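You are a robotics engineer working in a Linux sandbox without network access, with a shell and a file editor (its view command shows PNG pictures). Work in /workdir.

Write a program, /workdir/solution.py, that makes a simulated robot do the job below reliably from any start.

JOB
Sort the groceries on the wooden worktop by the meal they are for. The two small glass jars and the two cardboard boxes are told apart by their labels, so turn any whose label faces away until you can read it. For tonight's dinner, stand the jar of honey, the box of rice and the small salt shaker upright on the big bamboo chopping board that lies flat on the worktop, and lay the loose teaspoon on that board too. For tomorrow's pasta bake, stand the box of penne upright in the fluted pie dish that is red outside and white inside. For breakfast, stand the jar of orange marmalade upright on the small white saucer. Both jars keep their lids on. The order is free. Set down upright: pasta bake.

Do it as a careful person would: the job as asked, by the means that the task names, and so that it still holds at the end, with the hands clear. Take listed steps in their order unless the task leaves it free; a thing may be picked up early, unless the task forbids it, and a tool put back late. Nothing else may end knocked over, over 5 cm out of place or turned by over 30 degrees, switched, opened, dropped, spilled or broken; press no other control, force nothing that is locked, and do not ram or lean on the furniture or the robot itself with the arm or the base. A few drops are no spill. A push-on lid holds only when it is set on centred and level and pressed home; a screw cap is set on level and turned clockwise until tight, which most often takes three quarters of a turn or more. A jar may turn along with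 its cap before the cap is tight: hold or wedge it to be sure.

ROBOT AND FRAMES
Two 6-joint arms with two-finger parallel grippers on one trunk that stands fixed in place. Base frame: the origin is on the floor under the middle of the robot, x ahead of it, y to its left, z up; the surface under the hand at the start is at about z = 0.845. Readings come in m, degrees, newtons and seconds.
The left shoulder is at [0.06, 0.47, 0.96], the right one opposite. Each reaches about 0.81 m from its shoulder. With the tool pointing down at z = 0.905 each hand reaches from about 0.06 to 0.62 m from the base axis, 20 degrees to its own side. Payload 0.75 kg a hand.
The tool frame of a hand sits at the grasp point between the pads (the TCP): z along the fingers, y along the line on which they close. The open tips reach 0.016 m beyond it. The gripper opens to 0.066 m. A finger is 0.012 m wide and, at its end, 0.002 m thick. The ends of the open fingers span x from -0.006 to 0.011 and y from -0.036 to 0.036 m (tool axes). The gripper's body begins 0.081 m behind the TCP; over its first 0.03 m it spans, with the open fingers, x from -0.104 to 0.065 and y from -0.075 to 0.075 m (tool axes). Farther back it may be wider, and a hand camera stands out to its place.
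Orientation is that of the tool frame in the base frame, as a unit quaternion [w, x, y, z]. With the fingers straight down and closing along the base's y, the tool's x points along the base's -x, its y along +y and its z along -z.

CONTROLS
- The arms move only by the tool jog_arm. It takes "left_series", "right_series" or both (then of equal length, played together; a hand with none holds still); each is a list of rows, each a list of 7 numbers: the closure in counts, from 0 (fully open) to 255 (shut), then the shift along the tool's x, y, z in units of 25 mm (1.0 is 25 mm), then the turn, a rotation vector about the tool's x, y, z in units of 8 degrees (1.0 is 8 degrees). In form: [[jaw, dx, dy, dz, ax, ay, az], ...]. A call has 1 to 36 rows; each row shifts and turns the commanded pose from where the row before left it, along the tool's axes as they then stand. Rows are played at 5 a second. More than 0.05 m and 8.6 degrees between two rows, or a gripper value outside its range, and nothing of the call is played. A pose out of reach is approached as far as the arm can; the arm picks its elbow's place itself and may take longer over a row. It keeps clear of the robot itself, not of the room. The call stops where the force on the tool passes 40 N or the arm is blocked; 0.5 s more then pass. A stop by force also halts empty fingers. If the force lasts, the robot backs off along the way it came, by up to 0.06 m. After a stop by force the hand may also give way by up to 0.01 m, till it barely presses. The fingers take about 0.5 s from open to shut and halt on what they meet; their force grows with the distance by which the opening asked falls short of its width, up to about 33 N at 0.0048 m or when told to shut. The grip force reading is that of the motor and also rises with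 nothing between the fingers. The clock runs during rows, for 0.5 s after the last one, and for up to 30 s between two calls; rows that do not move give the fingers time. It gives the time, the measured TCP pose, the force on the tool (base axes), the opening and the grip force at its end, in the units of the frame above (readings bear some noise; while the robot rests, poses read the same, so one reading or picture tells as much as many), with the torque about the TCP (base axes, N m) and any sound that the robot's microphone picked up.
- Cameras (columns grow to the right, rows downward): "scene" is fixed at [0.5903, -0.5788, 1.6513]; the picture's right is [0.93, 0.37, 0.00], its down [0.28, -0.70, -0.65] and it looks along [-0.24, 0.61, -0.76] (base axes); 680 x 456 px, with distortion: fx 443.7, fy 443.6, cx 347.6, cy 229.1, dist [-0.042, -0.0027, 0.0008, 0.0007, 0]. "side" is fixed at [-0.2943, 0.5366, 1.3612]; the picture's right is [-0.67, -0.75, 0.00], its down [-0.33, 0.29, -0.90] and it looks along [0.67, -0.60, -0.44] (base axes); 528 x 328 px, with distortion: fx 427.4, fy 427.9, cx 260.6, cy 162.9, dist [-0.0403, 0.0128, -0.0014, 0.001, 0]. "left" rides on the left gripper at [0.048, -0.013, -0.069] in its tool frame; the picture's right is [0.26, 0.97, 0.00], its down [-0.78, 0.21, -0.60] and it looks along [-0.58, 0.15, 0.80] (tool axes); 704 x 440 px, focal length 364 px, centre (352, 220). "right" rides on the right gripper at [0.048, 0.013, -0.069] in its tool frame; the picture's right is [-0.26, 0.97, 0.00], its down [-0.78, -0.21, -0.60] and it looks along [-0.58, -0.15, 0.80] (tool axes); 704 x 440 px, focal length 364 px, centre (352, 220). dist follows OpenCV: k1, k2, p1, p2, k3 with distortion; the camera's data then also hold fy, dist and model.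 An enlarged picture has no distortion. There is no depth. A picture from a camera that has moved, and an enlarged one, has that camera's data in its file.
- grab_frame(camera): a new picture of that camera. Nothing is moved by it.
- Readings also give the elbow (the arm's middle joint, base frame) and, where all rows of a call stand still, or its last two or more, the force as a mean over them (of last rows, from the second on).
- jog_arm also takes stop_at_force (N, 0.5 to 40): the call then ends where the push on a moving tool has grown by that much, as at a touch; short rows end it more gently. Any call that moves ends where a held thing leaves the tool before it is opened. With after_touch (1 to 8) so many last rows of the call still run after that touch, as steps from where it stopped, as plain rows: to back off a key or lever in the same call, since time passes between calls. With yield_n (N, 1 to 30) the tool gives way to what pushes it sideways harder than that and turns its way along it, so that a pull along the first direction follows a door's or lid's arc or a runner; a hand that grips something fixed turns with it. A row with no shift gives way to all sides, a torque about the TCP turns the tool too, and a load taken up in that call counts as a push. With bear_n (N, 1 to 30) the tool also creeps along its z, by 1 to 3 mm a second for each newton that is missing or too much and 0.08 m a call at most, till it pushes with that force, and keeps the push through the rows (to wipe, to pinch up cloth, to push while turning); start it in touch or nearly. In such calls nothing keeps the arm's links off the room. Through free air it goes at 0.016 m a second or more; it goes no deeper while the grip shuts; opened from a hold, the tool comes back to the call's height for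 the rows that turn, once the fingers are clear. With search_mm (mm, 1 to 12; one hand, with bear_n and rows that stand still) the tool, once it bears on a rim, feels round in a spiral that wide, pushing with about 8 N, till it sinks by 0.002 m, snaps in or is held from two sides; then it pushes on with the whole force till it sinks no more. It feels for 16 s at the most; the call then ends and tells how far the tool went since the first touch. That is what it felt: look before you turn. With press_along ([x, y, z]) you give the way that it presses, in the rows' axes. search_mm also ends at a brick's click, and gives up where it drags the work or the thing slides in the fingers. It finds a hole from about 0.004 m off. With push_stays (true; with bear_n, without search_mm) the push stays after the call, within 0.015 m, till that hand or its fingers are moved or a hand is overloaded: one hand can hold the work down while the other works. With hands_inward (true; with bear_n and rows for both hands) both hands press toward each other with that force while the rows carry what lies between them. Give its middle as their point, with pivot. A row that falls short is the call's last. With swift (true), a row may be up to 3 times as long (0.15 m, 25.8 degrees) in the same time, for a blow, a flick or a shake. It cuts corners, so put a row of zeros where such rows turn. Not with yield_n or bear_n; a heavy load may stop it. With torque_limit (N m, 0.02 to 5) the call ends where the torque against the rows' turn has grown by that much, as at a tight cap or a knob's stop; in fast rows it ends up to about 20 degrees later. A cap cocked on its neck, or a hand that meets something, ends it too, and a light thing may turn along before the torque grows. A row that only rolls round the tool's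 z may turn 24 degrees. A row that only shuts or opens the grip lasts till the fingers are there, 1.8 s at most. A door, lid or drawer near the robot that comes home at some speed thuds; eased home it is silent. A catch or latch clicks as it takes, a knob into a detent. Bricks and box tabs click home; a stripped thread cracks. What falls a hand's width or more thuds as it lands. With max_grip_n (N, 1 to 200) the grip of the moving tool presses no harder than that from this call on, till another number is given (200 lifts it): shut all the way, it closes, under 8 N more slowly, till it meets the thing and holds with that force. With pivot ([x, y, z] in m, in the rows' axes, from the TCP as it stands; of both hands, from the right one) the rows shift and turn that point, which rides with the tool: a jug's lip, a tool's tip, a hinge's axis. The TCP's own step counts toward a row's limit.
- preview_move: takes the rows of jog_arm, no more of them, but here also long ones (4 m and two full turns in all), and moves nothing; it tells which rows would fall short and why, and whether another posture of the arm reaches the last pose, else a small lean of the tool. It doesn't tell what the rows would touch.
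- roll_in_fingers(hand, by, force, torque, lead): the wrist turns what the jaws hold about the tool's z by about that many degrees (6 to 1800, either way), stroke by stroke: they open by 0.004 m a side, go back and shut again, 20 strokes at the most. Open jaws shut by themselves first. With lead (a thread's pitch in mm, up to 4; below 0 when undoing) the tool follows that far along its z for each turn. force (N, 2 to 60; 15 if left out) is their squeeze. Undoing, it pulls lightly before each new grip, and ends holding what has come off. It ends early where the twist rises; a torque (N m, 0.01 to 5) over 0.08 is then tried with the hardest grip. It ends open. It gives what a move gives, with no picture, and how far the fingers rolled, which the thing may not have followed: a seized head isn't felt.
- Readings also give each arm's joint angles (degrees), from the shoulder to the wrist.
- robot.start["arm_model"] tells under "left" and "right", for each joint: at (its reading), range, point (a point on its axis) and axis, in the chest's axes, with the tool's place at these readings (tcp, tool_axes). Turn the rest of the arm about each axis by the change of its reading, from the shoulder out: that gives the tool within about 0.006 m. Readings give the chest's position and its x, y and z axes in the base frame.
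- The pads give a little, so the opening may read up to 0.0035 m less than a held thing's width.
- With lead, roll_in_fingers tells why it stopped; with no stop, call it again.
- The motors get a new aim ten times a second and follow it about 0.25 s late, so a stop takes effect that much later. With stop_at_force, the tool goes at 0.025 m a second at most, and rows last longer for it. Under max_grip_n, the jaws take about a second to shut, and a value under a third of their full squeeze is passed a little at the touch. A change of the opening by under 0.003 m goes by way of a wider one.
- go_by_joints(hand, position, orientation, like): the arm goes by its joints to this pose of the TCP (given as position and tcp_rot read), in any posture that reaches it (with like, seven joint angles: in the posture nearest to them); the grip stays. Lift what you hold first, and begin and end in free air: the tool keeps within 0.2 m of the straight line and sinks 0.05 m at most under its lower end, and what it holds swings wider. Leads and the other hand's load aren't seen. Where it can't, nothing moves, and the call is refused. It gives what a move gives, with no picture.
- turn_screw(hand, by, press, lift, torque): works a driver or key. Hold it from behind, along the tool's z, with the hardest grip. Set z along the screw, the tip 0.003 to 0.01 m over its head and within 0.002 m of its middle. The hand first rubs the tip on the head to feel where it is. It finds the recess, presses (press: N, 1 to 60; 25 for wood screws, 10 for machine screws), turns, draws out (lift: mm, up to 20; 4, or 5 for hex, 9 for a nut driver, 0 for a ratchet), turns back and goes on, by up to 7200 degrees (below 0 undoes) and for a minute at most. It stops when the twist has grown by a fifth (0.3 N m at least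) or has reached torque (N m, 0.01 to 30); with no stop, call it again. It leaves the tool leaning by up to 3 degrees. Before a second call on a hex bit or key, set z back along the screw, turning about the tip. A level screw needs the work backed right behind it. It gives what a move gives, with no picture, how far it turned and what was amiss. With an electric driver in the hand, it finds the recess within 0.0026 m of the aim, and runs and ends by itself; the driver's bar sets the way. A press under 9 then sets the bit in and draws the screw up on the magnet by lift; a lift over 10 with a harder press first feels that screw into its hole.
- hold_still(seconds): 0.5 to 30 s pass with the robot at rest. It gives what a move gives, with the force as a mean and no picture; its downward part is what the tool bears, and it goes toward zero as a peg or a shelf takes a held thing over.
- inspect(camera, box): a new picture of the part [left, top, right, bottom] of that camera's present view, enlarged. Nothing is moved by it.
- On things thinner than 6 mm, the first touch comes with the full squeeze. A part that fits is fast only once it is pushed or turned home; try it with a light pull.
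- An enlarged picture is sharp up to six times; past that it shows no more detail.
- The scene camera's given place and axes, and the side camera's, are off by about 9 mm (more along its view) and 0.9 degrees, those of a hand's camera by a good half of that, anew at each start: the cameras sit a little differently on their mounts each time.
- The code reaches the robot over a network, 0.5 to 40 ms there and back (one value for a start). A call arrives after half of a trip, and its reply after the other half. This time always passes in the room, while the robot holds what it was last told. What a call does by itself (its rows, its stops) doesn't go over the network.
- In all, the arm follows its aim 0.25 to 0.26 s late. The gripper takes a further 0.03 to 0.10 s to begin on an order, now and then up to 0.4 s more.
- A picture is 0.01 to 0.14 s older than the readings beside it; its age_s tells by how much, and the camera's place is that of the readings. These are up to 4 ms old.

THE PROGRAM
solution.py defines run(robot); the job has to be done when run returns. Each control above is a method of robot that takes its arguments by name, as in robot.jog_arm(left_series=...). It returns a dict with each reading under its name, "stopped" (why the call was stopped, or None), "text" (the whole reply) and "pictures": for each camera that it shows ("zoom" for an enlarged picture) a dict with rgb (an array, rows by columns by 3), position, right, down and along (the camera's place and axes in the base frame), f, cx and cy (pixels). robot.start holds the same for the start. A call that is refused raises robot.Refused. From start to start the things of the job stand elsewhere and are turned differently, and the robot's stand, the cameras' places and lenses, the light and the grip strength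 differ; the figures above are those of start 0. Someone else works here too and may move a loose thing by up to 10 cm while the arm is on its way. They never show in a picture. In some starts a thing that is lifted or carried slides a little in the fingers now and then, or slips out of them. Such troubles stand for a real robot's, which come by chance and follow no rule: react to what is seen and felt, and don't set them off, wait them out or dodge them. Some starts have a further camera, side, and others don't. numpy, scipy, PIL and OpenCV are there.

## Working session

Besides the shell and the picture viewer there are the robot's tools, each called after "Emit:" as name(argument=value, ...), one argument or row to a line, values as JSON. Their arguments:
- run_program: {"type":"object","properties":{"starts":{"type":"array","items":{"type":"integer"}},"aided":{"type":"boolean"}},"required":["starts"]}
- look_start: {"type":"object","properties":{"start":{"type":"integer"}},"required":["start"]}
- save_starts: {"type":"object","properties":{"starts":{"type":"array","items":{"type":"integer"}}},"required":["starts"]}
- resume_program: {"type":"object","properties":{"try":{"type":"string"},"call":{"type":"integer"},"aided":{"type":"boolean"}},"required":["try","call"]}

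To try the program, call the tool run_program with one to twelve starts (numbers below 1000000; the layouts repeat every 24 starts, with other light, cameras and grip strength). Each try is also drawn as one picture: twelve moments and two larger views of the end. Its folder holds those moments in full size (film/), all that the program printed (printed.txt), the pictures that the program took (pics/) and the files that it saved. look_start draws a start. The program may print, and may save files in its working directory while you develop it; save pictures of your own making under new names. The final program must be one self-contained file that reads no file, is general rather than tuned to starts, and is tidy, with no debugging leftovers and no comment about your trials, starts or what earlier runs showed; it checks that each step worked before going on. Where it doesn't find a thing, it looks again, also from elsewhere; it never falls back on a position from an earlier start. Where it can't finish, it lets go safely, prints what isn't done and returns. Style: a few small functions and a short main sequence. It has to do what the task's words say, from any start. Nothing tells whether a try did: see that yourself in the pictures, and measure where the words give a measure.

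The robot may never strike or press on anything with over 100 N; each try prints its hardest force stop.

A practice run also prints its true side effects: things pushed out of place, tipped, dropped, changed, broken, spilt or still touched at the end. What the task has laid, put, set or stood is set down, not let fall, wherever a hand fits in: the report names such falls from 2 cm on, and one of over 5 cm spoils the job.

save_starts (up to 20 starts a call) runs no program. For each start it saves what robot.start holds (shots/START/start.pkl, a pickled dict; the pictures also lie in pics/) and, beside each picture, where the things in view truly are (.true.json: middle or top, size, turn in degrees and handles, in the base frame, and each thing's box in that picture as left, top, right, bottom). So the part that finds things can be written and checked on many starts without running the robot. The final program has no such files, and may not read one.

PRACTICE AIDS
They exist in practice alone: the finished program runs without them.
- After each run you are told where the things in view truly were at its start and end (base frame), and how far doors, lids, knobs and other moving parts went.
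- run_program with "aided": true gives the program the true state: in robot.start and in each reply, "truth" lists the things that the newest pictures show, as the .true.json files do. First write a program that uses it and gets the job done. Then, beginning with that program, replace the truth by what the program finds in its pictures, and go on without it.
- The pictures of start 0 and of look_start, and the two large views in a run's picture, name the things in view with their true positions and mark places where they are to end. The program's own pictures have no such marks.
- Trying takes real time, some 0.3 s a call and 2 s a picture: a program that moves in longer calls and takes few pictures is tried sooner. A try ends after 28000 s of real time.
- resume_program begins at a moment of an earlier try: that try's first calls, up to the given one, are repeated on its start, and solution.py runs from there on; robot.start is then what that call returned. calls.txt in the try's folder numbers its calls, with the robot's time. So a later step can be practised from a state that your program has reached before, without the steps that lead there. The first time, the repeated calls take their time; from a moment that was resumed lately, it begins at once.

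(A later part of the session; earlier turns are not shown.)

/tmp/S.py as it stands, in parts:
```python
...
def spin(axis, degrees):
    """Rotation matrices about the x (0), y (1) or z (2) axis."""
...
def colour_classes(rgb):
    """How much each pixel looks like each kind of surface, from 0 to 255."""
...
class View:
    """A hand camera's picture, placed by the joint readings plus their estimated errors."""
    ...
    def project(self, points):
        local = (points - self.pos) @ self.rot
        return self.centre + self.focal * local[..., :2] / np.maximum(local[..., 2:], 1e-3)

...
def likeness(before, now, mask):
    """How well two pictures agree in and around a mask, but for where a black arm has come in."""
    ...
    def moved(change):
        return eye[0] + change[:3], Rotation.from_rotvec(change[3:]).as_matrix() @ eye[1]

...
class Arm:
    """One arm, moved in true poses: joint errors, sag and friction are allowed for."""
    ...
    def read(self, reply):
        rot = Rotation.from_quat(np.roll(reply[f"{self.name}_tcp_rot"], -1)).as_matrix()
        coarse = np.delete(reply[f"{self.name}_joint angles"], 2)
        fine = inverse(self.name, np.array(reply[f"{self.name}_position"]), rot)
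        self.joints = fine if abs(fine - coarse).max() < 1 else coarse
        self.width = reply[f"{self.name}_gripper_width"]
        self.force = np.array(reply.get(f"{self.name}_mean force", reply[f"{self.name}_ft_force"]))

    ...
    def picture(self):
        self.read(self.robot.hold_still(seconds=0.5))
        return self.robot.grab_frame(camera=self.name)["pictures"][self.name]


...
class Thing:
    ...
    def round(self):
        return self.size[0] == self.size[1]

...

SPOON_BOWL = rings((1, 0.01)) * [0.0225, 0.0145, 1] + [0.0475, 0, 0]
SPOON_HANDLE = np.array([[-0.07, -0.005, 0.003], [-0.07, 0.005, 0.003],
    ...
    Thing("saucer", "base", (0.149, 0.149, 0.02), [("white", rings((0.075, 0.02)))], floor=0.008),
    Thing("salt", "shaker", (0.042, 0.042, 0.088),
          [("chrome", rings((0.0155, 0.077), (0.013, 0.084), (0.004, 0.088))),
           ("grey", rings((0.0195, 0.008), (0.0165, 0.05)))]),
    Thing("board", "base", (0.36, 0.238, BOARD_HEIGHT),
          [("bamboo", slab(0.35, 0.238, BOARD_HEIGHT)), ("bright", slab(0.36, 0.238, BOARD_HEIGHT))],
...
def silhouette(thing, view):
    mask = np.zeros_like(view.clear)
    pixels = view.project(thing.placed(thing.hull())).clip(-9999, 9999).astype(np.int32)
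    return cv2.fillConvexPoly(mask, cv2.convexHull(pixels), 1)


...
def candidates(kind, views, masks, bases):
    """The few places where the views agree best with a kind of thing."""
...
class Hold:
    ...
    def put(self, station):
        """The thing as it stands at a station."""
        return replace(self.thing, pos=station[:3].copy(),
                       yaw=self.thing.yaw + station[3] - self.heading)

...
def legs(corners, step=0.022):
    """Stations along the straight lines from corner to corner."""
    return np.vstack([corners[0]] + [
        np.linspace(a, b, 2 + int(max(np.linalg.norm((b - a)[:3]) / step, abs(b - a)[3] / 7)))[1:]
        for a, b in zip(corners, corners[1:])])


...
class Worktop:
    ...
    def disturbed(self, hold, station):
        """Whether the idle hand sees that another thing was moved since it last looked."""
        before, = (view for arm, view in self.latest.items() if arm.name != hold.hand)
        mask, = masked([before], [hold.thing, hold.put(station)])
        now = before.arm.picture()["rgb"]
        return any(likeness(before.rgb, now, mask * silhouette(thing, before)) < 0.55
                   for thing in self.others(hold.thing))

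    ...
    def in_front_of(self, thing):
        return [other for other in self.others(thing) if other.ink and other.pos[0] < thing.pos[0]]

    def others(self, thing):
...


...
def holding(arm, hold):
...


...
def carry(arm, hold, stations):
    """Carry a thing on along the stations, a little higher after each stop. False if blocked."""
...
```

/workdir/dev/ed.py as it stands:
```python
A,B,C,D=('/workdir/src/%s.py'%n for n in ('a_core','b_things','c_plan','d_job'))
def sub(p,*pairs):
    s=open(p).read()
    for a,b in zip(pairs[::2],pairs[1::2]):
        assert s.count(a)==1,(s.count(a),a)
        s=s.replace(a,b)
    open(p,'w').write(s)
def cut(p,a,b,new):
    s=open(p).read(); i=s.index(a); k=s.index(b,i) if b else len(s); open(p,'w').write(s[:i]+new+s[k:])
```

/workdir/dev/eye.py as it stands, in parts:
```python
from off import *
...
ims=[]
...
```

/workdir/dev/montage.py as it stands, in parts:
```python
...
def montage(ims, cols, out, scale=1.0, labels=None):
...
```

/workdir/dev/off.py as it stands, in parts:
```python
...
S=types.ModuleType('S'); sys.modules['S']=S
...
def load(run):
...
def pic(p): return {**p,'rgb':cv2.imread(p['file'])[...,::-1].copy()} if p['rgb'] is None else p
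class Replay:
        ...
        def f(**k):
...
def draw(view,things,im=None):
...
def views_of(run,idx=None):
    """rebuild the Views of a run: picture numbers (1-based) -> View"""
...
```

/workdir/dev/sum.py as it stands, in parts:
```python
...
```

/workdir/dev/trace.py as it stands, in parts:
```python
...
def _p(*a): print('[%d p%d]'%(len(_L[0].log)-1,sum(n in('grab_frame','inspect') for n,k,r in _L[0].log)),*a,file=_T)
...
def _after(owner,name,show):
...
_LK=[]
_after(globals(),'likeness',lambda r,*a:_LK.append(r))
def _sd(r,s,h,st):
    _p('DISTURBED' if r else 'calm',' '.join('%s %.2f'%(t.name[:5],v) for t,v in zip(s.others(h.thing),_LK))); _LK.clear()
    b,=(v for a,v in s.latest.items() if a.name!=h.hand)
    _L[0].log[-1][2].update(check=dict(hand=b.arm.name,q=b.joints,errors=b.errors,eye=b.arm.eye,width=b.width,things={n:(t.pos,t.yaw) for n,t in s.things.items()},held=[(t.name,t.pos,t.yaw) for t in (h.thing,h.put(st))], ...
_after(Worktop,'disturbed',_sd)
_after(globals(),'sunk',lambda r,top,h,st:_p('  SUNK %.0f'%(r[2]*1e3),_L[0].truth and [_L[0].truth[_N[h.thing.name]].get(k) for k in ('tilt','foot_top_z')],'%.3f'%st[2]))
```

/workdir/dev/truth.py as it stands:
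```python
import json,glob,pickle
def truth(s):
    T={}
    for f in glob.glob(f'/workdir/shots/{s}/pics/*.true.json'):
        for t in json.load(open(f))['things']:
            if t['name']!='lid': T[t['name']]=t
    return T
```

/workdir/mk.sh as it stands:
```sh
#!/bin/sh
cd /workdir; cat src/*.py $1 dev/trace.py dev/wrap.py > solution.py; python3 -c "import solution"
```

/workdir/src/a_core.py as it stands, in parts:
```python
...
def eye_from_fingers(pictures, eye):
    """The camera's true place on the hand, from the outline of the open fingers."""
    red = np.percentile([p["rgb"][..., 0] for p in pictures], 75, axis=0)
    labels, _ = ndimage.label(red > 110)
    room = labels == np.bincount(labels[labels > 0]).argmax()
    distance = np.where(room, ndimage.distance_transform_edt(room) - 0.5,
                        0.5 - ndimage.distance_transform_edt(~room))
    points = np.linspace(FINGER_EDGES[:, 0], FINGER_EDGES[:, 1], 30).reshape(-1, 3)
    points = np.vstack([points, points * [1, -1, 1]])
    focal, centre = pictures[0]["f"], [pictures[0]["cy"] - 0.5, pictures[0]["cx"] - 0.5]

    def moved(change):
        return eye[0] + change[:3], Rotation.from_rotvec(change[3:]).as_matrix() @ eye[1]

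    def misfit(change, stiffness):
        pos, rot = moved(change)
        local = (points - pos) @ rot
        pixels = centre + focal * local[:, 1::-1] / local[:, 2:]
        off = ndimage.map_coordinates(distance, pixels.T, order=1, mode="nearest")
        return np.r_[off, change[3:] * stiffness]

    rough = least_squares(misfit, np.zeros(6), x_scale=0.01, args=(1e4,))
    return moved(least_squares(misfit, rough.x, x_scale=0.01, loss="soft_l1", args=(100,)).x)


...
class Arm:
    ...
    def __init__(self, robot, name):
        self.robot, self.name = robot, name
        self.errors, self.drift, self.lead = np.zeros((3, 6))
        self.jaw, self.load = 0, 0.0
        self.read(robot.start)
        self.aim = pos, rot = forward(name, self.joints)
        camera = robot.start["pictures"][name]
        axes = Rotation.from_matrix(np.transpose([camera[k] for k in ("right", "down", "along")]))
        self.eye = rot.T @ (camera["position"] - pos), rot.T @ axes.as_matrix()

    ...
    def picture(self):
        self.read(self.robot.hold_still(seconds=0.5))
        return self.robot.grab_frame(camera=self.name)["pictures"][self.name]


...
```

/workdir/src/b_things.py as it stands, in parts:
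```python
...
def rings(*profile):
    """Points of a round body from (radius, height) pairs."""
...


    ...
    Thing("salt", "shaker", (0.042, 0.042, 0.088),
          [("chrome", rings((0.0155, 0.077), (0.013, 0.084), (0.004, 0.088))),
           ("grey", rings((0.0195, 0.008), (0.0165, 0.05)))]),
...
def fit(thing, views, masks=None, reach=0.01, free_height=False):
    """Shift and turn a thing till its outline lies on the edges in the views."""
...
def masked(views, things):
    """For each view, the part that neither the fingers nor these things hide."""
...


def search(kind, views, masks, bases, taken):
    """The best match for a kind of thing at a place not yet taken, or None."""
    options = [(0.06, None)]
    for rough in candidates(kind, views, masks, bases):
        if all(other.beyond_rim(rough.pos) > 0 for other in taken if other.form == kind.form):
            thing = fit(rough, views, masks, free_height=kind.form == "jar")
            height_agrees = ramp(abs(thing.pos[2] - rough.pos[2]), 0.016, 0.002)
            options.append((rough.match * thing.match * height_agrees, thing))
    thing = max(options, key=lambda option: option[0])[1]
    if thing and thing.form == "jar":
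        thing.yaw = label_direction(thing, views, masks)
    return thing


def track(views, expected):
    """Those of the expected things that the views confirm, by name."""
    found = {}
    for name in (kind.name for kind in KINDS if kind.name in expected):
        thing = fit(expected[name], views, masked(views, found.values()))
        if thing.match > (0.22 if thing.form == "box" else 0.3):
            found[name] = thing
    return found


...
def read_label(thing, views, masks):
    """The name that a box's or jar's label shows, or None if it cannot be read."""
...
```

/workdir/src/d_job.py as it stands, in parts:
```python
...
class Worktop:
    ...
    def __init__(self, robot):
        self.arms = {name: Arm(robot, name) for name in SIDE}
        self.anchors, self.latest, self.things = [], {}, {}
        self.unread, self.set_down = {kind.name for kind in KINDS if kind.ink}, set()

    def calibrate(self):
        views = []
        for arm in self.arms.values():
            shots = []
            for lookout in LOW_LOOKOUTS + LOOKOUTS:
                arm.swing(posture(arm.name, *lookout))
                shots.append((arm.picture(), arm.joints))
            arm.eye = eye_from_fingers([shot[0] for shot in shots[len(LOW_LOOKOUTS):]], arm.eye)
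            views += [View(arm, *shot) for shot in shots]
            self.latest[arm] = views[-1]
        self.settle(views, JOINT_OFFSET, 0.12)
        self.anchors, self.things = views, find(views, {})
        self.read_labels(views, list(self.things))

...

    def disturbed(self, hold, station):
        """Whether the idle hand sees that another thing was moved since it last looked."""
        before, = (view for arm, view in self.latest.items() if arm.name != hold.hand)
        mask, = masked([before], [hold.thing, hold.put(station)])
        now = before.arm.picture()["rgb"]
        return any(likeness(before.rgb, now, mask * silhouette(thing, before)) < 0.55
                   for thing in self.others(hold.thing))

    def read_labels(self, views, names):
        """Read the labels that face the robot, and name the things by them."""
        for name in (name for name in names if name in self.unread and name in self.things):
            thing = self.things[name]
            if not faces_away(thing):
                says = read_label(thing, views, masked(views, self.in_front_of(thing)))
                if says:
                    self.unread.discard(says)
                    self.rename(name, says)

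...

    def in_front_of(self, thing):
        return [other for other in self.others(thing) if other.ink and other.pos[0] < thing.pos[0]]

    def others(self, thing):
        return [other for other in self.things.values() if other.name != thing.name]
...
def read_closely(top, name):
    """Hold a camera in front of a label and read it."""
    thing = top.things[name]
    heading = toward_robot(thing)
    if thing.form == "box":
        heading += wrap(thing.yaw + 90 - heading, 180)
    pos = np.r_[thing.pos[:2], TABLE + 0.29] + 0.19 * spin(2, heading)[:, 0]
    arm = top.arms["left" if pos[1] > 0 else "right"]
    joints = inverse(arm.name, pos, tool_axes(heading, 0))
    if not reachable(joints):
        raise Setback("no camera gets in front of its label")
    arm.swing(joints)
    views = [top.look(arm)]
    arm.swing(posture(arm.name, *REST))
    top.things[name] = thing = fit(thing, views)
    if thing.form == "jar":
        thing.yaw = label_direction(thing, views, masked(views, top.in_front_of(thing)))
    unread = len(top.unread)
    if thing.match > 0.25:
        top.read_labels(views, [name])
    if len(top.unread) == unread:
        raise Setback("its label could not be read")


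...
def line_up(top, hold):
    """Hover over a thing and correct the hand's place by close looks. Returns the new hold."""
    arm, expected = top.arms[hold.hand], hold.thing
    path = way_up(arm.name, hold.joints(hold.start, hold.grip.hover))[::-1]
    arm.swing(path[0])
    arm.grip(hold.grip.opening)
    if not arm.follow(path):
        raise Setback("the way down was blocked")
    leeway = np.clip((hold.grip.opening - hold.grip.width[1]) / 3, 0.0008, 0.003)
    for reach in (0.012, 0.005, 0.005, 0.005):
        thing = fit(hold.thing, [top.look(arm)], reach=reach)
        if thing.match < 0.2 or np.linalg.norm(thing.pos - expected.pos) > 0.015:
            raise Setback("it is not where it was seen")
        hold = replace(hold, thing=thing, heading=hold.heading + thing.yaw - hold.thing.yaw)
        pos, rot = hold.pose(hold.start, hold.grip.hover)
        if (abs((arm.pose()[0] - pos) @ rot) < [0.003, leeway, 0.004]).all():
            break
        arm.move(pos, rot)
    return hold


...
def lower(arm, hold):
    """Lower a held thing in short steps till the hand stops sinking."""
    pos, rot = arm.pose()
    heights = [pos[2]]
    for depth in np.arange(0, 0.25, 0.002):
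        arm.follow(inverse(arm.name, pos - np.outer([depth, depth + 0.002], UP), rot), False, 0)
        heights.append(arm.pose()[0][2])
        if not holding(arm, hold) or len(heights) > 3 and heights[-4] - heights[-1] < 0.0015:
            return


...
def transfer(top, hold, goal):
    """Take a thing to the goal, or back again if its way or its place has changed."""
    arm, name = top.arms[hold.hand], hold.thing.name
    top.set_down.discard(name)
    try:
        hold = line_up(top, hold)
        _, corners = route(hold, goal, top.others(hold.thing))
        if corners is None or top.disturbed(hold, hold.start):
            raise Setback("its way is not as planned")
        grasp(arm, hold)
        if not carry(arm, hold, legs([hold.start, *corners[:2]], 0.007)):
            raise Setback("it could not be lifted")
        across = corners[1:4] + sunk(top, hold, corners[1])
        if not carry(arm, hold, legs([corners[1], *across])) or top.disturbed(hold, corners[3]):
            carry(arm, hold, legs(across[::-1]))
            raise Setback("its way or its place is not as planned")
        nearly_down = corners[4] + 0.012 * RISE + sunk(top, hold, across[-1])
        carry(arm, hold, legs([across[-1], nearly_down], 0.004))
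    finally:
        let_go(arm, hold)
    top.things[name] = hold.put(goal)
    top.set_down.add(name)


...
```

```bash
cd /workdir && python3 - <<'EOF'
import sys; sys.path.insert(0,'dev')
from ed import *
sub(A,'''    labels, _ = ndimage.label(red > 110)
''','''    labels, _ = ndimage.label(red > 0.58 * np.percentile(red, 75))
''',
'''    rough = least_squares(misfit, np.zeros(6), x_scale=0.01, args=(1e4,))
    return moved(least_squares(misfit, rough.x, x_scale=0.01, loss="soft_l1", args=(100,)).x)
''','''    change = np.zeros(6)
    for loss, stiffness in (("linear", 1e4), ("soft_l1", 100)):
        change = least_squares(misfit, change, bounds=(-0.03, 0.03), x_scale=0.01, loss=loss,
                               args=(stiffness,)).x
    return moved(change)
''',
'''        self.jaw, self.load = 0, 0.0
''','''        self.jaw, self.load, self.gain = 0, 0.0, 1.0
''',
'''        return self.robot.grab_frame(camera=self.name)["pictures"][self.name]
''','''        picture = self.robot.grab_frame(camera=self.name)["pictures"][self.name]
        return picture | {"rgb": cv2.convertScaleAbs(picture["rgb"], alpha=self.gain)}

    def set_exposure(self):
        """Scale this camera's pictures so that the wood is as bright as in any other's."""
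        rgb = self.picture()["rgb"]
        self.gain *= 170 / np.average(rgb[..., 0], weights=colour_classes(rgb)["wood"] + 0.01)
''')
sub(B,'''rings((0.0155, 0.077), (0.013, 0.084)''','''rings((0.0163, 0.077), (0.0137, 0.084)''',
'''        thing = fit(expected[name], views, masked(views, found.values()))
''','''        thing = fit(expected[name], views, open_sight(views, expected[name], found.values()))
''',
'''def search(kind''','''def open_sight(views, thing, others):
    """For each view, the part where nothing stands between the camera and a thing."""
    return [masked([view], [other for other in others if thing.floor or
                            (other.pos - thing.pos)[:2] @ (view.pos - thing.pos)[:2] > 0])[0]
            for view in views]


def search(kind''')
sub(D,'''            shots = []
            for lookout''','''            arm.set_exposure()
            shots = []
            for lookout''',
'''read_label(thing, views, masked(views, self.in_front_of(thing)))''','''read_label(thing, views, open_sight(views, thing, self.others(thing)))''',
'''    def in_front_of(self, thing):
        return [other for other in self.others(thing) if other.ink and other.pos[0] < thing.pos[0]]

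''','',
'''masked(views, top.in_front_of(thing))''','''open_sight(views, thing, top.others(thing))''',
'''        if not holding(arm, hold) or len(heights) > 3 and heights[-4] - heights[-1] < 0.0015:
''','''        rests = len(heights) > 3 and heights[-4] - heights[-1] < 0.0015
        if rests or arm.force[2] > 22 or not holding(arm, hold):
''',
'''till the hand stops sinking."""''','''till the hand stops sinking or presses on it."""''')
EOF
grep -n "def masked" -A6 src/b_things.py
```

```text
190:def masked(views, things):
191-    """For each view, the part that neither the fingers nor these things hide."""
192-    return [view.clear * np.prod([1 - cv2.dilate(silhouette(thing, view), np.ones((5, 5)))
193-                                  for thing in things if thing.name != "board"], 0, np.uint8)
194-            for view in views]
195-
196-
```

```bash
cd /workdir && cat > dev/like2.py <<'EOF'
from off import *
K={k.name:k for k in S.KINDS}; S.View.read_grain=lambda s:None
R={}
for run in sys.argv[1:]:
    log=load(run); rb=Replay.__new__(Replay); rb.start=log[0][2]; last={}
    for i,(n,k,r) in enumerate(log):
        if n!='grab_frame': continue
        (h,p),=r['pictures'].items()
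        if 'check' not in r: last[h]=p; continue
        d=r['check']; held=[S.replace(K[n],pos=p_,yaw=y) for n,p_,y in d['held']]
        if np.linalg.norm(held[0].pos-held[1].pos)>.001: continue
        arm=S.Arm(rb,h); arm.eye,arm.errors,arm.width=d['eye'],d['errors'],d['width']; v=S.View(arm,pic(last[h]),d['q'])
        R.setdefault(held[0].name,[]).append(round(float(S.likeness(v.rgb,pic(p)['rgb'],v.clear*S.silhouette(held[0],v))),2))
for k,v in R.items(): print(k,sorted(v)[:10])
EOF
python3 dev/like2.py $(ls runs | grep -E "^01[678]_"); python3 dev/eye.py $(ls runs | grep -E "^01[78]_") | sed -E 's/[0-9]+-[0-9]+ g[0-9.]+ b[0-9.]+//g' | tr '\n' ';'
```

```text
penne [0.93, 0.93, 0.94, 0.94, 0.94, 0.94, 0.94, 0.95, 0.95, 0.95]
rice [0.88, 0.89, 0.93, 0.93, 0.94, 0.94, 0.95, 0.95, 0.95, 0.95]
marmalade [0.9, 0.92, 0.92, 0.92, 0.92, 0.92, 0.93, 0.93, 0.93, 0.94]
honey [0.85, 0.86, 0.87, 0.88, 0.89, 0.9, 0.9, 0.9, 0.91, 0.92]
teaspoon [0.7, 0.87, 0.89, 0.9, 0.9, 0.91, 0.91, 0.92, 0.92, 0.93]
salt [0.83, 0.87, 0.87, 0.88, 0.9, 0.9, 0.91, 0.91, 0.92, 0.93]
 24   6.5mm 0.4° |   6.7mm 1.0°; 25   8.3mm 0.5° |  10.9mm 0.5°; 26  13.5mm 0.2° |   3.6mm 0.5°; 27  11.7mm 0.9° |   9.8mm 0.5°; 28   5.0mm 0.5° |   5.8mm 0.8°; 29   5.8mm 0.6° |   6.6mm 0.3°; 30  10.0mm 0.3° |   6.4mm 0.4°; 31   4.8mm 0.4° |   2.8mm 0.7°; 32   6.9mm 0.3° |   5.9mm 1.0°; 33   7.5mm 0.7° |   5.0mm 0.2°; 34   3.6mm 0.7° |   3.3mm 0.5°; 35   4.0mm 0.9° |   8.2mm 0.6°; 36   9.3mm 0.5° |  11.5mm 0.2°; 37   9.7mm 0.6° |   5.6mm 0.6°; 38   7.5mm 0.9° |   6.0mm 1.0°; 39   5.8mm 1.2° |   7.2mm 0.4°;
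```

```bash
cd /workdir && python3 - <<'EOF'
import sys; sys.path.insert(0,'dev')
from ed import *
cut(D,'    def disturbed(self','    def read_labels','''    def disturbed(self, busy_arm, *ignored):
        """Whether the idle hand sees that a thing was moved; each alarm makes it less ready to."""
        before, = (view for arm, view in self.latest.items() if arm is not busy_arm)
        mask, = masked([before], ignored)
        now = before.arm.picture()["rgb"]
        moved = any(likeness(before.rgb, now, mask * silhouette(thing, before)) < self.wariness
                    for thing in self.things.values())
        self.wariness -= 0.1 * moved
        return moved

''')
sub(D,'''        self.anchors, self.latest, self.things = [], {}, {}
''','''        self.anchors, self.latest, self.things, self.wariness = [], {}, {}, 0.55
''','top.disturbed(hold, hold.start)','top.disturbed(arm)',
'''        if not carry(arm, hold, legs([corners[1], *across])) or top.disturbed(hold, corners[3]):
''','''        arrived = carry(arm, hold, legs([corners[1], *across]))
        if not arrived or top.disturbed(arm, hold.thing, hold.put(corners[3])):
''','thing.match < 0.2 or','thing.match < 0.17 or')
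s=open('dev/trace.py').read()
i=s.index('def _sd('); k=s.index("_after(Worktop,'disturbed'")
s=s[:i]+'''def _sd(r,s,*a):
    _p('DISTURBED' if r else 'calm',' '.join('%s %.2f'%(t[:5],v) for t,v in zip(s.things,_LK))); _LK.clear()
'''+s[k:]+"_after(Arm,'set_exposure',lambda r,s:_p('GAIN %.2f'%s.gain))\n"
open('dev/trace.py','w').write(s)
EOF
./mk.sh
```

```text
(no output)
```

Emit:
run_program(
  starts=[32,40,41,42,43,44,45,46],
  aided=true,
)

```text
start 32: the program ran to its end; ended at 480 s after 366 calls; force stops 0; side effects: none; picture: runs/019_start32/film.png
truly, at the start (base frame, m): honey jar middle [0.407, 0.166, 0.893], turned -86.0 degrees; bamboo chopping board middle [0.64, 0.22, 0.854], turned -90.0 degrees; fragrant rice box middle [0.408, 0.351, 0.93], turned -83.0 degrees; salt shaker middle [0.322, 0.045, 0.889], turned -85.0 degrees; teaspoon middle [0.322, 0.231, 0.852], turned -102.0 degrees; pasta box middle [0.47, -0.11, 0.94], turned -90.0 degrees; pie dish middle [0.644, -0.072, 0.867], turned 177.0 degrees; orange marmalade jar middle [0.322, -0.257, 0.896], turned 86.0 degrees; saucer middle [0.325, -0.094, 0.855], turned -101.0 degrees; lid middle [0.407, 0.166, 0.937], turned -86.0 degrees; lid middle [0.322, -0.257, 0.944], turned 86.0 degrees; sponge middle [0.57, -0.32, 0.861]
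truly, at the end (base frame, m): honey jar middle [0.573, 0.278, 0.911], turned -86.0 degrees; bamboo chopping board middle [0.64, 0.22, 0.854], turned -90.0 degrees; fragrant rice box middle [0.687, 0.222, 0.948], turned -29.0 degrees; salt shaker middle [0.576, 0.154, 0.907], turned -84.0 degrees; teaspoon middle [0.497, 0.199, 0.87], turned -90.0 degrees; pasta box middle [0.645, -0.07, 0.947], turned -120.0 degrees; pie dish middle [0.644, -0.072, 0.867], turned 177.0 degrees; orange marmalade jar middle [0.324, -0.095, 0.903], turned -114.0 degrees; saucer middle [0.325, -0.094, 0.855], turned -101.0 degrees; spray bottle trigger middle [0.565, -0.458, 1.07], turned to -0.0 degrees (shut 0.0, open 20.0)
truly, parts that move: spray bottle trigger turns from 0 (shut) to 20 (open) degrees: -0 at the start, -0 to -0 on the way, -0 at the end; top drawer slides from 0 (shut) to 475 (open) mm: 0 at the start, 0 to 0 on the way, 0 at the end; left double base unit door turns from 0 (shut) to 108 (open) degrees: 0 at the start, 0 to 0 on the way, 0 at the end
teaspoon: it is not where it was seen
All sorted.
real s 735 cpu 80

start 40: the program ran to its end; ended at 420 s after 310 calls; force stops 0; side effects: none; picture: runs/019_start40/film.png
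truly, at the start (base frame, m): honey jar middle [0.349, 0.156, 0.893], turned -39.0 degrees; bamboo chopping board middle [0.59, 0.17, 0.854], turned -90.0 degrees; fragrant rice box middle [0.35, 0.29, 0.93], turned -90.0 degrees; salt shaker middle [0.441, -0.021, 0.889], turned 153.0 degrees; teaspoon middle [0.295, 0.034, 0.852], turned -139.0 degrees; pasta box middle [0.42, -0.16, 0.94], turned -90.0 degrees; pie dish middle [0.61, -0.16, 0.867], turned -90.0 degrees; orange marmalade jar middle [0.309, -0.307, 0.896], turned -142.0 degrees; saucer middle [0.28, -0.135, 0.855], turned -111.0 degrees; lid middle [0.349, 0.156, 0.937], turned -39.0 degrees; lid middle [0.309, -0.307, 0.944], turned -142.0 degrees; sponge middle [0.52, -0.37, 0.861]
truly, at the end (base frame, m): honey jar middle [0.546, 0.227, 0.911], turned -39.0 degrees; bamboo chopping board middle [0.59, 0.17, 0.854], turned -90.0 degrees; fragrant rice box middle [0.652, 0.166, 0.948], turned -45.0 degrees; salt shaker middle [0.527, 0.103, 0.907], turned 168.0 degrees; teaspoon middle [0.451, 0.143, 0.87], turned -91.0 degrees; pasta box middle [0.614, -0.158, 0.947], turned -136.0 degrees; pie dish middle [0.61, -0.16, 0.867], turned -90.0 degrees; orange marmalade jar middle [0.28, -0.136, 0.903], turned -128.0 degrees; saucer middle [0.28, -0.135, 0.855], turned -111.0 degrees; spray bottle trigger middle [0.516, -0.507, 1.07], turned to -0.0 degrees (shut 0.0, open 20.0)
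truly, parts that move: spray bottle trigger turns from 0 (shut) to 20 (open) degrees: -0 at the start, -0 to -0 on the way, -0 at the end; kitchen scale tare button slides from 0 (shut) to 2 (open) mm: -0 at the start, -0 to -0 on the way, -0 at the end; top drawer slides from 0 (shut) to 475 (open) mm: 0 at the start, 0 to 0 on the way, 0 at the end; left double base unit door turns from 0 (shut) to 108 (open) degrees: 0 at the start, 0 to 0 on the way, 0 at the end
teaspoon: it is not where it was seen
All sorted.
real s 665 cpu 70

start 41: the program ran to its end; ended at 355 s after 279 calls; force stops 0; side effects: none; picture: runs/019_start41/film.png
truly, at the start (base frame, m): honey jar middle [0.396, 0.209, 0.893], turned -27.0 degrees; bamboo chopping board middle [0.64, 0.22, 0.854], turned -90.0 degrees; fragrant rice box middle [0.429, 0.434, 0.93], turned 82.0 degrees; salt shaker middle [0.474, 0.057, 0.889], turned 51.0 degrees; teaspoon middle [0.294, 0.189, 0.852], turned 92.0 degrees; pasta box middle [0.47, -0.11, 0.94], turned -90.0 degrees; pie dish middle [0.669, -0.087, 0.867], turned -85.0 degrees; orange marmalade jar middle [0.318, -0.135, 0.896], turned -80.0 degrees; saucer middle [0.35, 0.0, 0.855], turned -90.0 degrees; lid middle [0.318, -0.135, 0.944], turned -80.0 degrees; lid middle [0.396, 0.209, 0.937], turned -27.0 degrees; egg middle [0.35, 0.61, 0.866], turned -90.0 degrees; sponge middle [0.57, -0.32, 0.861]
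truly, at the end (base frame, m): honey jar middle [0.594, 0.282, 0.911], turned -27.0 degrees; bamboo chopping board middle [0.64, 0.22, 0.854], turned -90.0 degrees; fragrant rice box middle [0.7, 0.216, 0.948], turned 151.0 degrees; salt shaker middle [0.556, 0.156, 0.907], turned 66.0 degrees; teaspoon middle [0.499, 0.198, 0.87], turned 91.0 degrees; pasta box middle [0.669, -0.089, 0.947], turned -135.0 degrees; pie dish middle [0.669, -0.087, 0.867], turned -85.0 degrees; orange marmalade jar middle [0.35, 0.003, 0.903], turned -79.0 degrees; saucer middle [0.35, 0.0, 0.855], turned -90.0 degrees; spray bottle trigger middle [0.566, -0.457, 1.07], turned to -0.0 degrees (shut 0.0, open 20.0)
truly, parts that move: spray bottle trigger turns from 0 (shut) to 20 (open) degrees: -0 at the start, -0 to -0 on the way, -0 at the end; left double base unit door turns from 0 (shut) to 108 (open) degrees: 0 at the start, 0 to 0 on the way, 0 at the end
All sorted.
real s 549 cpu 56

start 42: the program ran to its end; ended at 494 s after 390 calls; force stops 0; side effects: none; picture: runs/019_start42/film.png
truly, at the start (base frame, m): honey jar middle [0.346, 0.217, 0.893], turned 92.0 degrees; bamboo chopping board middle [0.59, 0.22, 0.854], turned -90.0 degrees; fragrant rice box middle [0.414, 0.384, 0.93], turned -178.0 degrees; salt shaker middle [0.427, 0.056, 0.889], turned -149.0 degrees; teaspoon middle [0.267, 0.328, 0.852], turned 81.0 degrees; pasta box middle [0.445, -0.046, 0.94], turned -90.0 degrees; pie dish middle [0.631, -0.103, 0.867], turned -4.0 degrees; orange marmalade jar middle [0.324, -0.17, 0.896], turned 95.0 degrees; saucer middle [0.3, 0.0, 0.855], turned -90.0 degrees; lid middle [0.346, 0.217, 0.937], turned 92.0 degrees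; lid middle [0.324, -0.17, 0.944], turned 94.0 degrees; sponge middle [0.52, -0.32, 0.861]
truly, at the end (base frame, m): honey jar middle [0.548, 0.278, 0.911], turned -56.0 degrees; bamboo chopping board middle [0.59, 0.22, 0.854], turned -90.0 degrees; fragrant rice box middle [0.65, 0.218, 0.948], turned 178.0 degrees; salt shaker middle [0.527, 0.156, 0.907], turned -134.0 degrees; teaspoon middle [0.447, 0.194, 0.87], turned 89.0 degrees; pasta box middle [0.634, -0.102, 0.947], turned -121.0 degrees; pie dish middle [0.631, -0.103, 0.867], turned -4.0 degrees; orange marmalade jar middle [0.301, 0.001, 0.903], turned -107.0 degrees; saucer middle [0.3, 0.0, 0.855], turned -90.0 degrees; spray bottle trigger middle [0.516, -0.457, 1.07], turned to -0.0 degrees (shut 0.0, open 20.0)
truly, parts that move: spray bottle trigger turns from 0 (shut) to 20 (open) degrees: -0 at the start, -0 to -0 on the way, -0 at the end; left double base unit door turns from 0 (shut) to 108 (open) degrees: 0 at the start, 0 to 0 on the way, 0 at the end
All sorted.
real s 727 cpu 81

start 43: the program ran to its end; ended at 434 s after 319 calls; force stops 0; side effects: none; picture: runs/019_start43/film.png
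truly, at the start (base frame, m): honey jar middle [0.343, 0.176, 0.893], turned -15.0 degrees; bamboo chopping board middle [0.59, 0.17, 0.854], turned -90.0 degrees; fragrant rice box middle [0.3, 0.341, 0.93], turned 22.0 degrees; salt shaker middle [0.314, 0.073, 0.889], turned 45.0 degrees; teaspoon middle [0.236, 0.118, 0.852], turned 73.0 degrees; pasta box middle [0.421, -0.111, 0.94], turned 87.0 degrees; pie dish middle [0.604, -0.155, 0.867], turned -95.0 degrees; orange marmalade jar middle [0.254, -0.264, 0.896], turned 128.0 degrees; saucer middle [0.3, -0.05, 0.855], turned -90.0 degrees; lid middle [0.343, 0.176, 0.937], turned -15.0 degrees; lid middle [0.254, -0.264, 0.944], turned 128.0 degrees; egg middle [0.3, 0.56, 0.866], turned -90.0 degrees
truly, at the end (base frame, m): honey jar middle [0.549, 0.229, 0.911], turned -15.0 degrees; bamboo chopping board middle [0.59, 0.17, 0.854], turned -90.0 degrees; fragrant rice box middle [0.654, 0.17, 0.948], turned -15.0 degrees; salt shaker middle [0.53, 0.102, 0.907], turned 61.0 degrees; teaspoon middle [0.446, 0.142, 0.87], turned -90.0 degrees; pasta box middle [0.603, -0.154, 0.947], turned 59.0 degrees; pie dish middle [0.604, -0.155, 0.867], turned -95.0 degrees; orange marmalade jar middle [0.3, -0.05, 0.903], turned -121.0 degrees; saucer middle [0.3, -0.05, 0.855], turned -90.0 degrees; spray bottle trigger middle [0.516, -0.507, 1.07], turned to -0.0 degrees (shut 0.0, open 20.0)
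truly, parts that move: spray bottle trigger turns from 0 (shut) to 20 (open) degrees: -0 at the start, -0 to -0 on the way, -0 at the end; left double base unit door turns from 0 (shut) to 108 (open) degrees: 0 at the start, 0 to 0 on the way, 0 at the end
All sorted.
real s 693 cpu 72

start 44: the program ran to its end; ended at 422 s after 317 calls; force stops 0; side effects: none; picture: runs/019_start44/film.png
truly, at the start (base frame, m): honey jar middle [0.36, 0.15, 0.893], turned -90.0 degrees; bamboo chopping board middle [0.59, 0.17, 0.854], turned -90.0 degrees; fragrant rice box middle [0.355, 0.386, 0.93], turned -10.0 degrees; salt shaker middle [0.419, 0.009, 0.889], turned 104.0 degrees; teaspoon middle [0.268, 0.118, 0.852], turned -103.0 degrees; pasta box middle [0.405, -0.171, 0.94], turned 3.0 degrees; pie dish middle [0.61, -0.16, 0.867], turned -90.0 degrees; orange marmalade jar middle [0.258, -0.219, 0.896], turned 153.0 degrees; saucer middle [0.3, -0.05, 0.855], turned -90.0 degrees; lid middle [0.36, 0.15, 0.937], turned -90.0 degrees; lid middle [0.258, -0.219, 0.944], turned 153.0 degrees; sponge middle [0.52, -0.37, 0.861]
truly, at the end (base frame, m): honey jar middle [0.549, 0.231, 0.911], turned -89.0 degrees; bamboo chopping board middle [0.59, 0.17, 0.854], turned -90.0 degrees; fragrant rice box middle [0.652, 0.168, 0.948], turned -17.0 degrees; salt shaker middle [0.527, 0.107, 0.907], turned 134.0 degrees; teaspoon middle [0.448, 0.146, 0.87], turned -91.0 degrees; pasta box middle [0.615, -0.164, 0.947], turned 14.0 degrees; pie dish middle [0.61, -0.16, 0.867], turned -90.0 degrees; orange marmalade jar middle [0.299, -0.048, 0.903], turned -117.0 degrees; saucer middle [0.3, -0.05, 0.855], turned -90.0 degrees
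truly, parts that move: spray bottle trigger turns from 0 (shut) to 20 (open) degrees: -0 at the start, -0 to -0 on the way, -0 at the end; top drawer slides from 0 (shut) to 475 (open) mm: 0 at the start, 0 to 0 on the way, 0 at the end; second drawer slides from 0 (shut) to 475 (open) mm: 0 at the start, 0 to 0 on the way, 0 at the end; left double base unit door turns from 0 (shut) to 108 (open) degrees: 0 at the start, 0 to 0 on the way, 0 at the end
All sorted.
real s 652 cpu 67

start 45: the program ran to its end; ended at 418 s after 312 calls; force stops 0; side effects: none; picture: runs/019_start45/film.png
truly, at the start (base frame, m): honey jar middle [0.36, 0.1, 0.893], turned -90.0 degrees; bamboo chopping board middle [0.59, 0.12, 0.854], turned -90.0 degrees; fragrant rice box middle [0.351, 0.227, 0.93], turned -106.0 degrees; salt shaker middle [0.363, 0.015, 0.889], turned 88.0 degrees; teaspoon middle [0.268, 0.068, 0.852], turned 102.0 degrees; pasta box middle [0.42, -0.21, 0.94], turned -90.0 degrees; pie dish middle [0.63, -0.171, 0.867], turned -173.0 degrees; orange marmalade jar middle [0.304, -0.371, 0.896], turned -121.0 degrees; saucer middle [0.289, -0.13, 0.855], turned 86.0 degrees; lid middle [0.36, 0.1, 0.937], turned -90.0 degrees; lid middle [0.304, -0.371, 0.944], turned -121.0 degrees
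truly, at the end (base frame, m): honey jar middle [0.544, 0.177, 0.911], turned -75.0 degrees; bamboo chopping board middle [0.59, 0.12, 0.854], turned -90.0 degrees; fragrant rice box middle [0.651, 0.117, 0.948], turned -50.0 degrees; salt shaker middle [0.528, 0.053, 0.907], turned 88.0 degrees; teaspoon middle [0.448, 0.097, 0.87], turned 88.0 degrees; pasta box middle [0.632, -0.168, 0.947], turned -135.0 degrees; pie dish middle [0.63, -0.171, 0.867], turned -173.0 degrees; orange marmalade jar middle [0.288, -0.13, 0.903], turned -106.0 degrees; saucer middle [0.289, -0.13, 0.855], turned 86.0 degrees; spray bottle trigger middle [0.515, -0.558, 1.07], turned to -0.0 degrees (shut 0.0, open 20.0)
truly, parts that move: spray bottle trigger turns from 0 (shut) to 20 (open) degrees: -0 at the start, -0 to -0 on the way, -0 at the end; kitchen scale tare button slides from 0 (shut) to 2 (open) mm: -0 at the start, -0 to -0 on the way, -0 at the end; top drawer slides from 0 (shut) to 475 (open) mm: 0 at the start, 0 to 0 on the way, 0 at the end; left double base unit door turns from 0 (shut) to 108 (open) degrees: 0 at the start, 0 to 0 on the way, 0 at the end
teaspoon: it is not where it was seen
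All sorted.
real s 639 cpu 75

start 46: the program ran to its end; ended at 551 s after 417 calls; force stops 0; side effects: none; picture: runs/019_start46/film.png
truly, at the start (base frame, m): honey jar middle [0.362, 0.187, 0.893], turned 2.0 degrees; bamboo chopping board middle [0.59, 0.17, 0.854], turned -90.0 degrees; fragrant rice box middle [0.321, 0.307, 0.93], turned 57.0 degrees; salt shaker middle [0.444, 0.01, 0.889], turned 25.0 degrees; teaspoon middle [0.264, 0.078, 0.852], turned 5.0 degrees; pasta box middle [0.42, -0.16, 0.94], turned -90.0 degrees; pie dish middle [0.639, -0.127, 0.867], turned 180.0 degrees; orange marmalade jar middle [0.284, -0.251, 0.896], turned 158.0 degrees; saucer middle [0.281, -0.077, 0.855], turned -12.0 degrees; lid middle [0.362, 0.187, 0.937], turned 2.0 degrees; lid middle [0.284, -0.251, 0.944], turned 158.0 degrees; sponge middle [0.52, -0.37, 0.861]
truly, at the end (base frame, m): honey jar middle [0.546, 0.227, 0.911], turned -76.0 degrees; bamboo chopping board middle [0.59, 0.17, 0.854], turned -90.0 degrees; fragrant rice box middle [0.652, 0.167, 0.948], turned -15.0 degrees; salt shaker middle [0.525, 0.108, 0.907], turned 25.0 degrees; teaspoon middle [0.449, 0.145, 0.87], turned 90.0 degrees; pasta box middle [0.639, -0.123, 0.947], turned -120.0 degrees; pie dish middle [0.639, -0.127, 0.867], turned 180.0 degrees; orange marmalade jar middle [0.279, -0.078, 0.903], turned -131.0 degrees; saucer middle [0.281, -0.077, 0.855], turned -12.0 degrees; spray bottle trigger middle [0.516, -0.507, 1.07], turned to -0.0 degrees (shut 0.0, open 20.0)
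truly, parts that move: spray bottle trigger turns from 0 (shut) to 20 (open) degrees: -0 at the start, -0 to -0 on the way, -0 at the end; kitchen scale tare button slides from 0 (shut) to 2 (open) mm: -0 at the start, -0 to -0 on the way, -0 at the end; top drawer slides from 0 (shut) to 475 (open) mm: 0 at the start, 0 to 0 on the way, 0 at the end; left double base unit door turns from 0 (shut) to 108 (open) degrees: 0 at the start, 0 to 0 on the way, 0 at the end
marmalade: it slipped out of the fingers
All sorted.
real s 829 cpu 91
```

```bash
cd /workdir && python3 dev/sum.py runs/019_* | cut -c1-100 | tr '\n' ' ' | sed 's/==/\n/g; s/  */ /g'; grep -h GAIN runs/019_*/trace.txt | awk '{printf $4" "}'; cp -r src bak/src_019; python3 - <<'EOF'
import sys; sys.path.insert(0,'dev')
from ed import *
sub(B,'''SPOON_BOWL = ''','''SALT = Thing("salt", "shaker", (0.042, 0.042, 0.088),
             [("chrome", rings((0.0163, 0.077), (0.0137, 0.084), (0.004, 0.088))),
              ("grey", rings((0.0195, 0.008), (0.0165, 0.05)))])
FALLEN_SALT = Thing("salt", "fallen", (0.088, 0.042, 0.042), [
    (colour, points @ spin(1, 93).T + [-0.044, 0, 0.021]) for colour, points in SALT.parts])
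SPOON_BOWL = ''','''    Thing("salt", "shaker", (0.042, 0.042, 0.088),
          [("chrome", rings((0.0163, 0.077), (0.0137, 0.084), (0.004, 0.088))),
           ("grey", rings((0.0195, 0.008), (0.0165, 0.05)))]),
''','''    SALT,
''')
EOF
cat > dev/fall.py <<'EOF'
from off import *
ims=[]
for run,idx in (('018_start32',[215,217,218,219]),('015_start6',None),('019_start37',0),('019_start40',0),('019_start45',0),('019_start46',0)):
    if not os.path.exists('runs/'+run): continue
    L=[int(l.split(' p')[1].split(']')[0]) for l in open(f'runs/{run}/trace.txt') if 'FIND 6' in l]
    idx=idx or list(range(L[-1]-7,L[-1]+1))
    V=views_of(run,idx); W={n:t for n,t in V[0].things.items() if n not in('salt','teaspoon')}; M=S.masked(V,W.values())
    T=[v.truth['salt shaker'] for v in V if 'salt shaker' in v.truth][0]; print(run,T['centre'],T.get('tilt'))
    for k in (S.SALT,S.FALLEN_SALT):
        o=[(r.match,S.fit(r,V,M)) for r in S.candidates(k,V,M,W.values())]
        print('  ',k.form,*['%s %.2f*%.2f'%(f.pos[:2],m,f.match) for m,f in o])
    if T.get('tilt',0)>30: ims+=[draw(v,[o[0][1]]) for v in V[:3]]
montage(ims,3,'view/m.png',.9)
EOF
python3 dev/fall.py
```

```text
 runs/019_start32 lowest calm 0.83 [263 p65] SETBACK it is not where it was seen [272 p67] TRACK 2 ['teaspoon'] [290 p73] TRACK 6 ['teaspoon'] 
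 runs/019_start40 lowest calm 0.64 [176 p44] SUNK 10 [0, [0.877, 0.974]] 0.881 [205 p49] SETBACK it is not where it was seen [214 p51] TRACK 2 ['teaspoon'] [232 p57] TRACK 6 ['teaspoon'] [244 p60] SUNK 11 [8, [0.876, 0.894]] 0.881 [249 p62] SUNK 8 [7, [0.893, 0.911]] 0.892 
 runs/019_start41 lowest calm 0.81 
 runs/019_start42 lowest calm 0.88 
 runs/019_start43 lowest calm 0.79 [260 p64] SUNK 12 [1, [0.88, 0.895]] 0.881 
 runs/019_start44 lowest calm 0.85 
 runs/019_start45 lowest calm 0.81 [209 p51] SETBACK it is not where it was seen [218 p53] TRACK 2 ['teaspoon'] [236 p59] TRACK 6 ['teaspoon'] 
 runs/019_start46 lowest calm 0.89 [73 p23] SUNK 9 [1, [0.887, 1.08]] 0.918 [78 p25] SUNK 9 [0, [0.892, 1.083]] 0.927 [187 p49] STOP jog_arm stopped in row 6 (right hand): the held thing left the tool; the commanded [187 p49] follow 7 HALT at [ 0.293 -0.253 0.989] off [-0.5 -0.5 4.5] dq [-0.1 -0.8 -0. 0.1 0.1 -0. [187 p49] SETBACK it slipped out of the fingers [196 p51] TRACK 2 ['marmalade'] [214 p57] TRACK 6 ['marmalade'] 0.95 1.30 0.99 1.10 1.10 1.04 0.96 1.00 1.02 1.05 1.14 1.05 0.86 1.01 1.04 0.97 018_start32 [0.403, 0.015, 0.864] 93
   shaker [ 0.888 -0.278] 0.26*0.15 [0.257 0.457] 0.24*0.08 [0.391 0.066] 0.22*0.26 [0.246 0.072] 0.20*0.15
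   fallen [ 0.933 -0.331] 0.34*0.51 [ 0.245 -0.168] 0.30*0.18 [0.403 0.019] 0.29*0.42 [ 0.598 -0.449] 0.28*0.33
015_start6 [0.55, 0.096, 0.884] 96
   shaker [0.292 0.58 ] 0.32*0.15 [ 0.737 -0.538] 0.26*0.22 [0.528 0.111] 0.23*0.19 [ 0.536 -0.59 ] 0.21*0.05
   fallen [0.548 0.1  ] 0.37*0.29 [ 0.761 -0.548] 0.30*0.31 [0.289 0.606] 0.29*0.28 [ 0.877 -0.52 ] 0.24*0.19
019_start40 [0.441, -0.021, 0.889] 0
   shaker [ 0.445 -0.02 ] 0.54*0.69 [0.207 0.048] 0.29*0.15 [ 0.206 -0.401] 0.25*0.19 [0.945 0.105] 0.24*0.14
   fallen [ 0.958 -0.126] 0.39*0.24 [ 0.958 -0.084] 0.39*0.28 [ 0.958 -0.251] 0.39*0.25 [ 0.958 -0.194] 0.39*0.25
019_start45 [0.363, 0.015, 0.889] 0
   shaker [0.36  0.015] 0.54*0.71 [0.199 0.065] 0.27*0.12 [ 0.797 -0.438] 0.26*0.24 [ 0.734 -0.449] 0.22*0.25
   fallen [0.954 0.503] 0.44*0.27 [ 0.951 -0.147] 0.35*0.32 [0.291 0.633] 0.33*0.14 [0.953 0.234] 0.33*0.24
019_start46 [0.444, 0.01, 0.889] 0
   shaker [0.441 0.009] 0.49*0.48 [ 0.889 -0.369] 0.23*0.10 [0.955 0.097] 0.22*0.14 [ 0.2  -0.41] 0.22*0.14
   fallen [0.953 0.283] 0.31*0.15 [ 0.954 -0.24 ] 0.30*0.20 [ 0.954 -0.285] 0.30*0.18 [ 0.954 -0.136] 0.29*0.18
```

View /workdir/view/m.png

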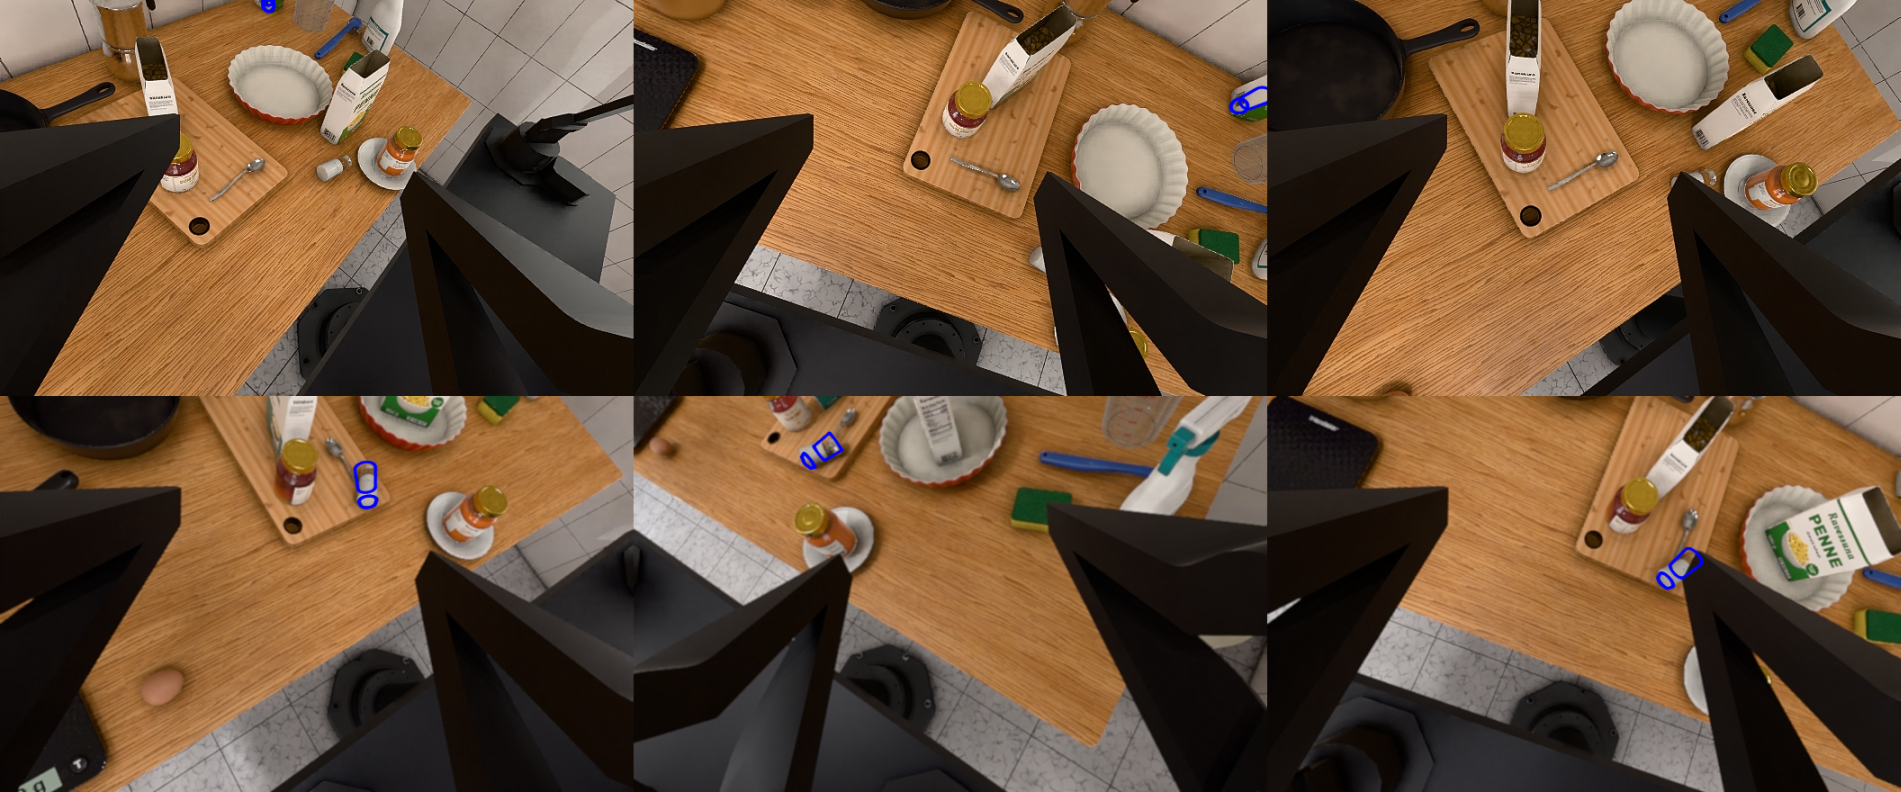

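```bash
cd /workdir && python3 - <<'EOF'
import sys; sys.path.insert(0,'dev')
from off import *
S.View.read_grain=lambda s:None
ims=[];Ls=[]
for run in ('018_start32','015_start6'):
    L=[int(l.split(' p')[1].split(']')[0]) for l in open(f'runs/{run}/trace.txt') if 'FIND 16' in l]
    idx=list(range(L[-1]-19,L[-1]+1))
    for n,v in zip(idx,views_of(run,idx)):
        T=v.truth.get('salt shaker')
        if not T: continue
        u=v.project(np.array(T['centre'])).astype(int); h=int(.07*v.focal/np.linalg.norm(T['centre']-v.pos))
        if h<u[0]<704-h and h<u[1]<440-h and v.clear[u[1],u[0]]:
            c=np.s_[u[1]-h:u[1]+h,u[0]-h:u[0]+h]
            ims.append(np.hstack([cv2.resize(a,(160,160),interpolation=cv2.INTER_CUBIC) for a in (v.rgb[c][...,::-1],cv2.cvtColor(v.classes['grey'][c],cv2.COLOR_GRAY2BGR))])); Ls.append(n)
    print(T)
montage(ims[:20],5,'view/m.png',1,Ls)
EOF
```

```text
{'name': 'salt shaker', 'centre': [0.403, 0.015, 0.864], 'size': [0.042, 0.042, 0.088], 'yaw': 166.0, 'tilt': 93, 'foot_top_z': [0.836, 0.892]}
{'name': 'salt shaker', 'centre': [0.55, 0.096, 0.884], 'size': [0.042, 0.042, 0.088], 'yaw': 41.0, 'tilt': 96, 'foot_top_z': [0.85, 0.918]}
```

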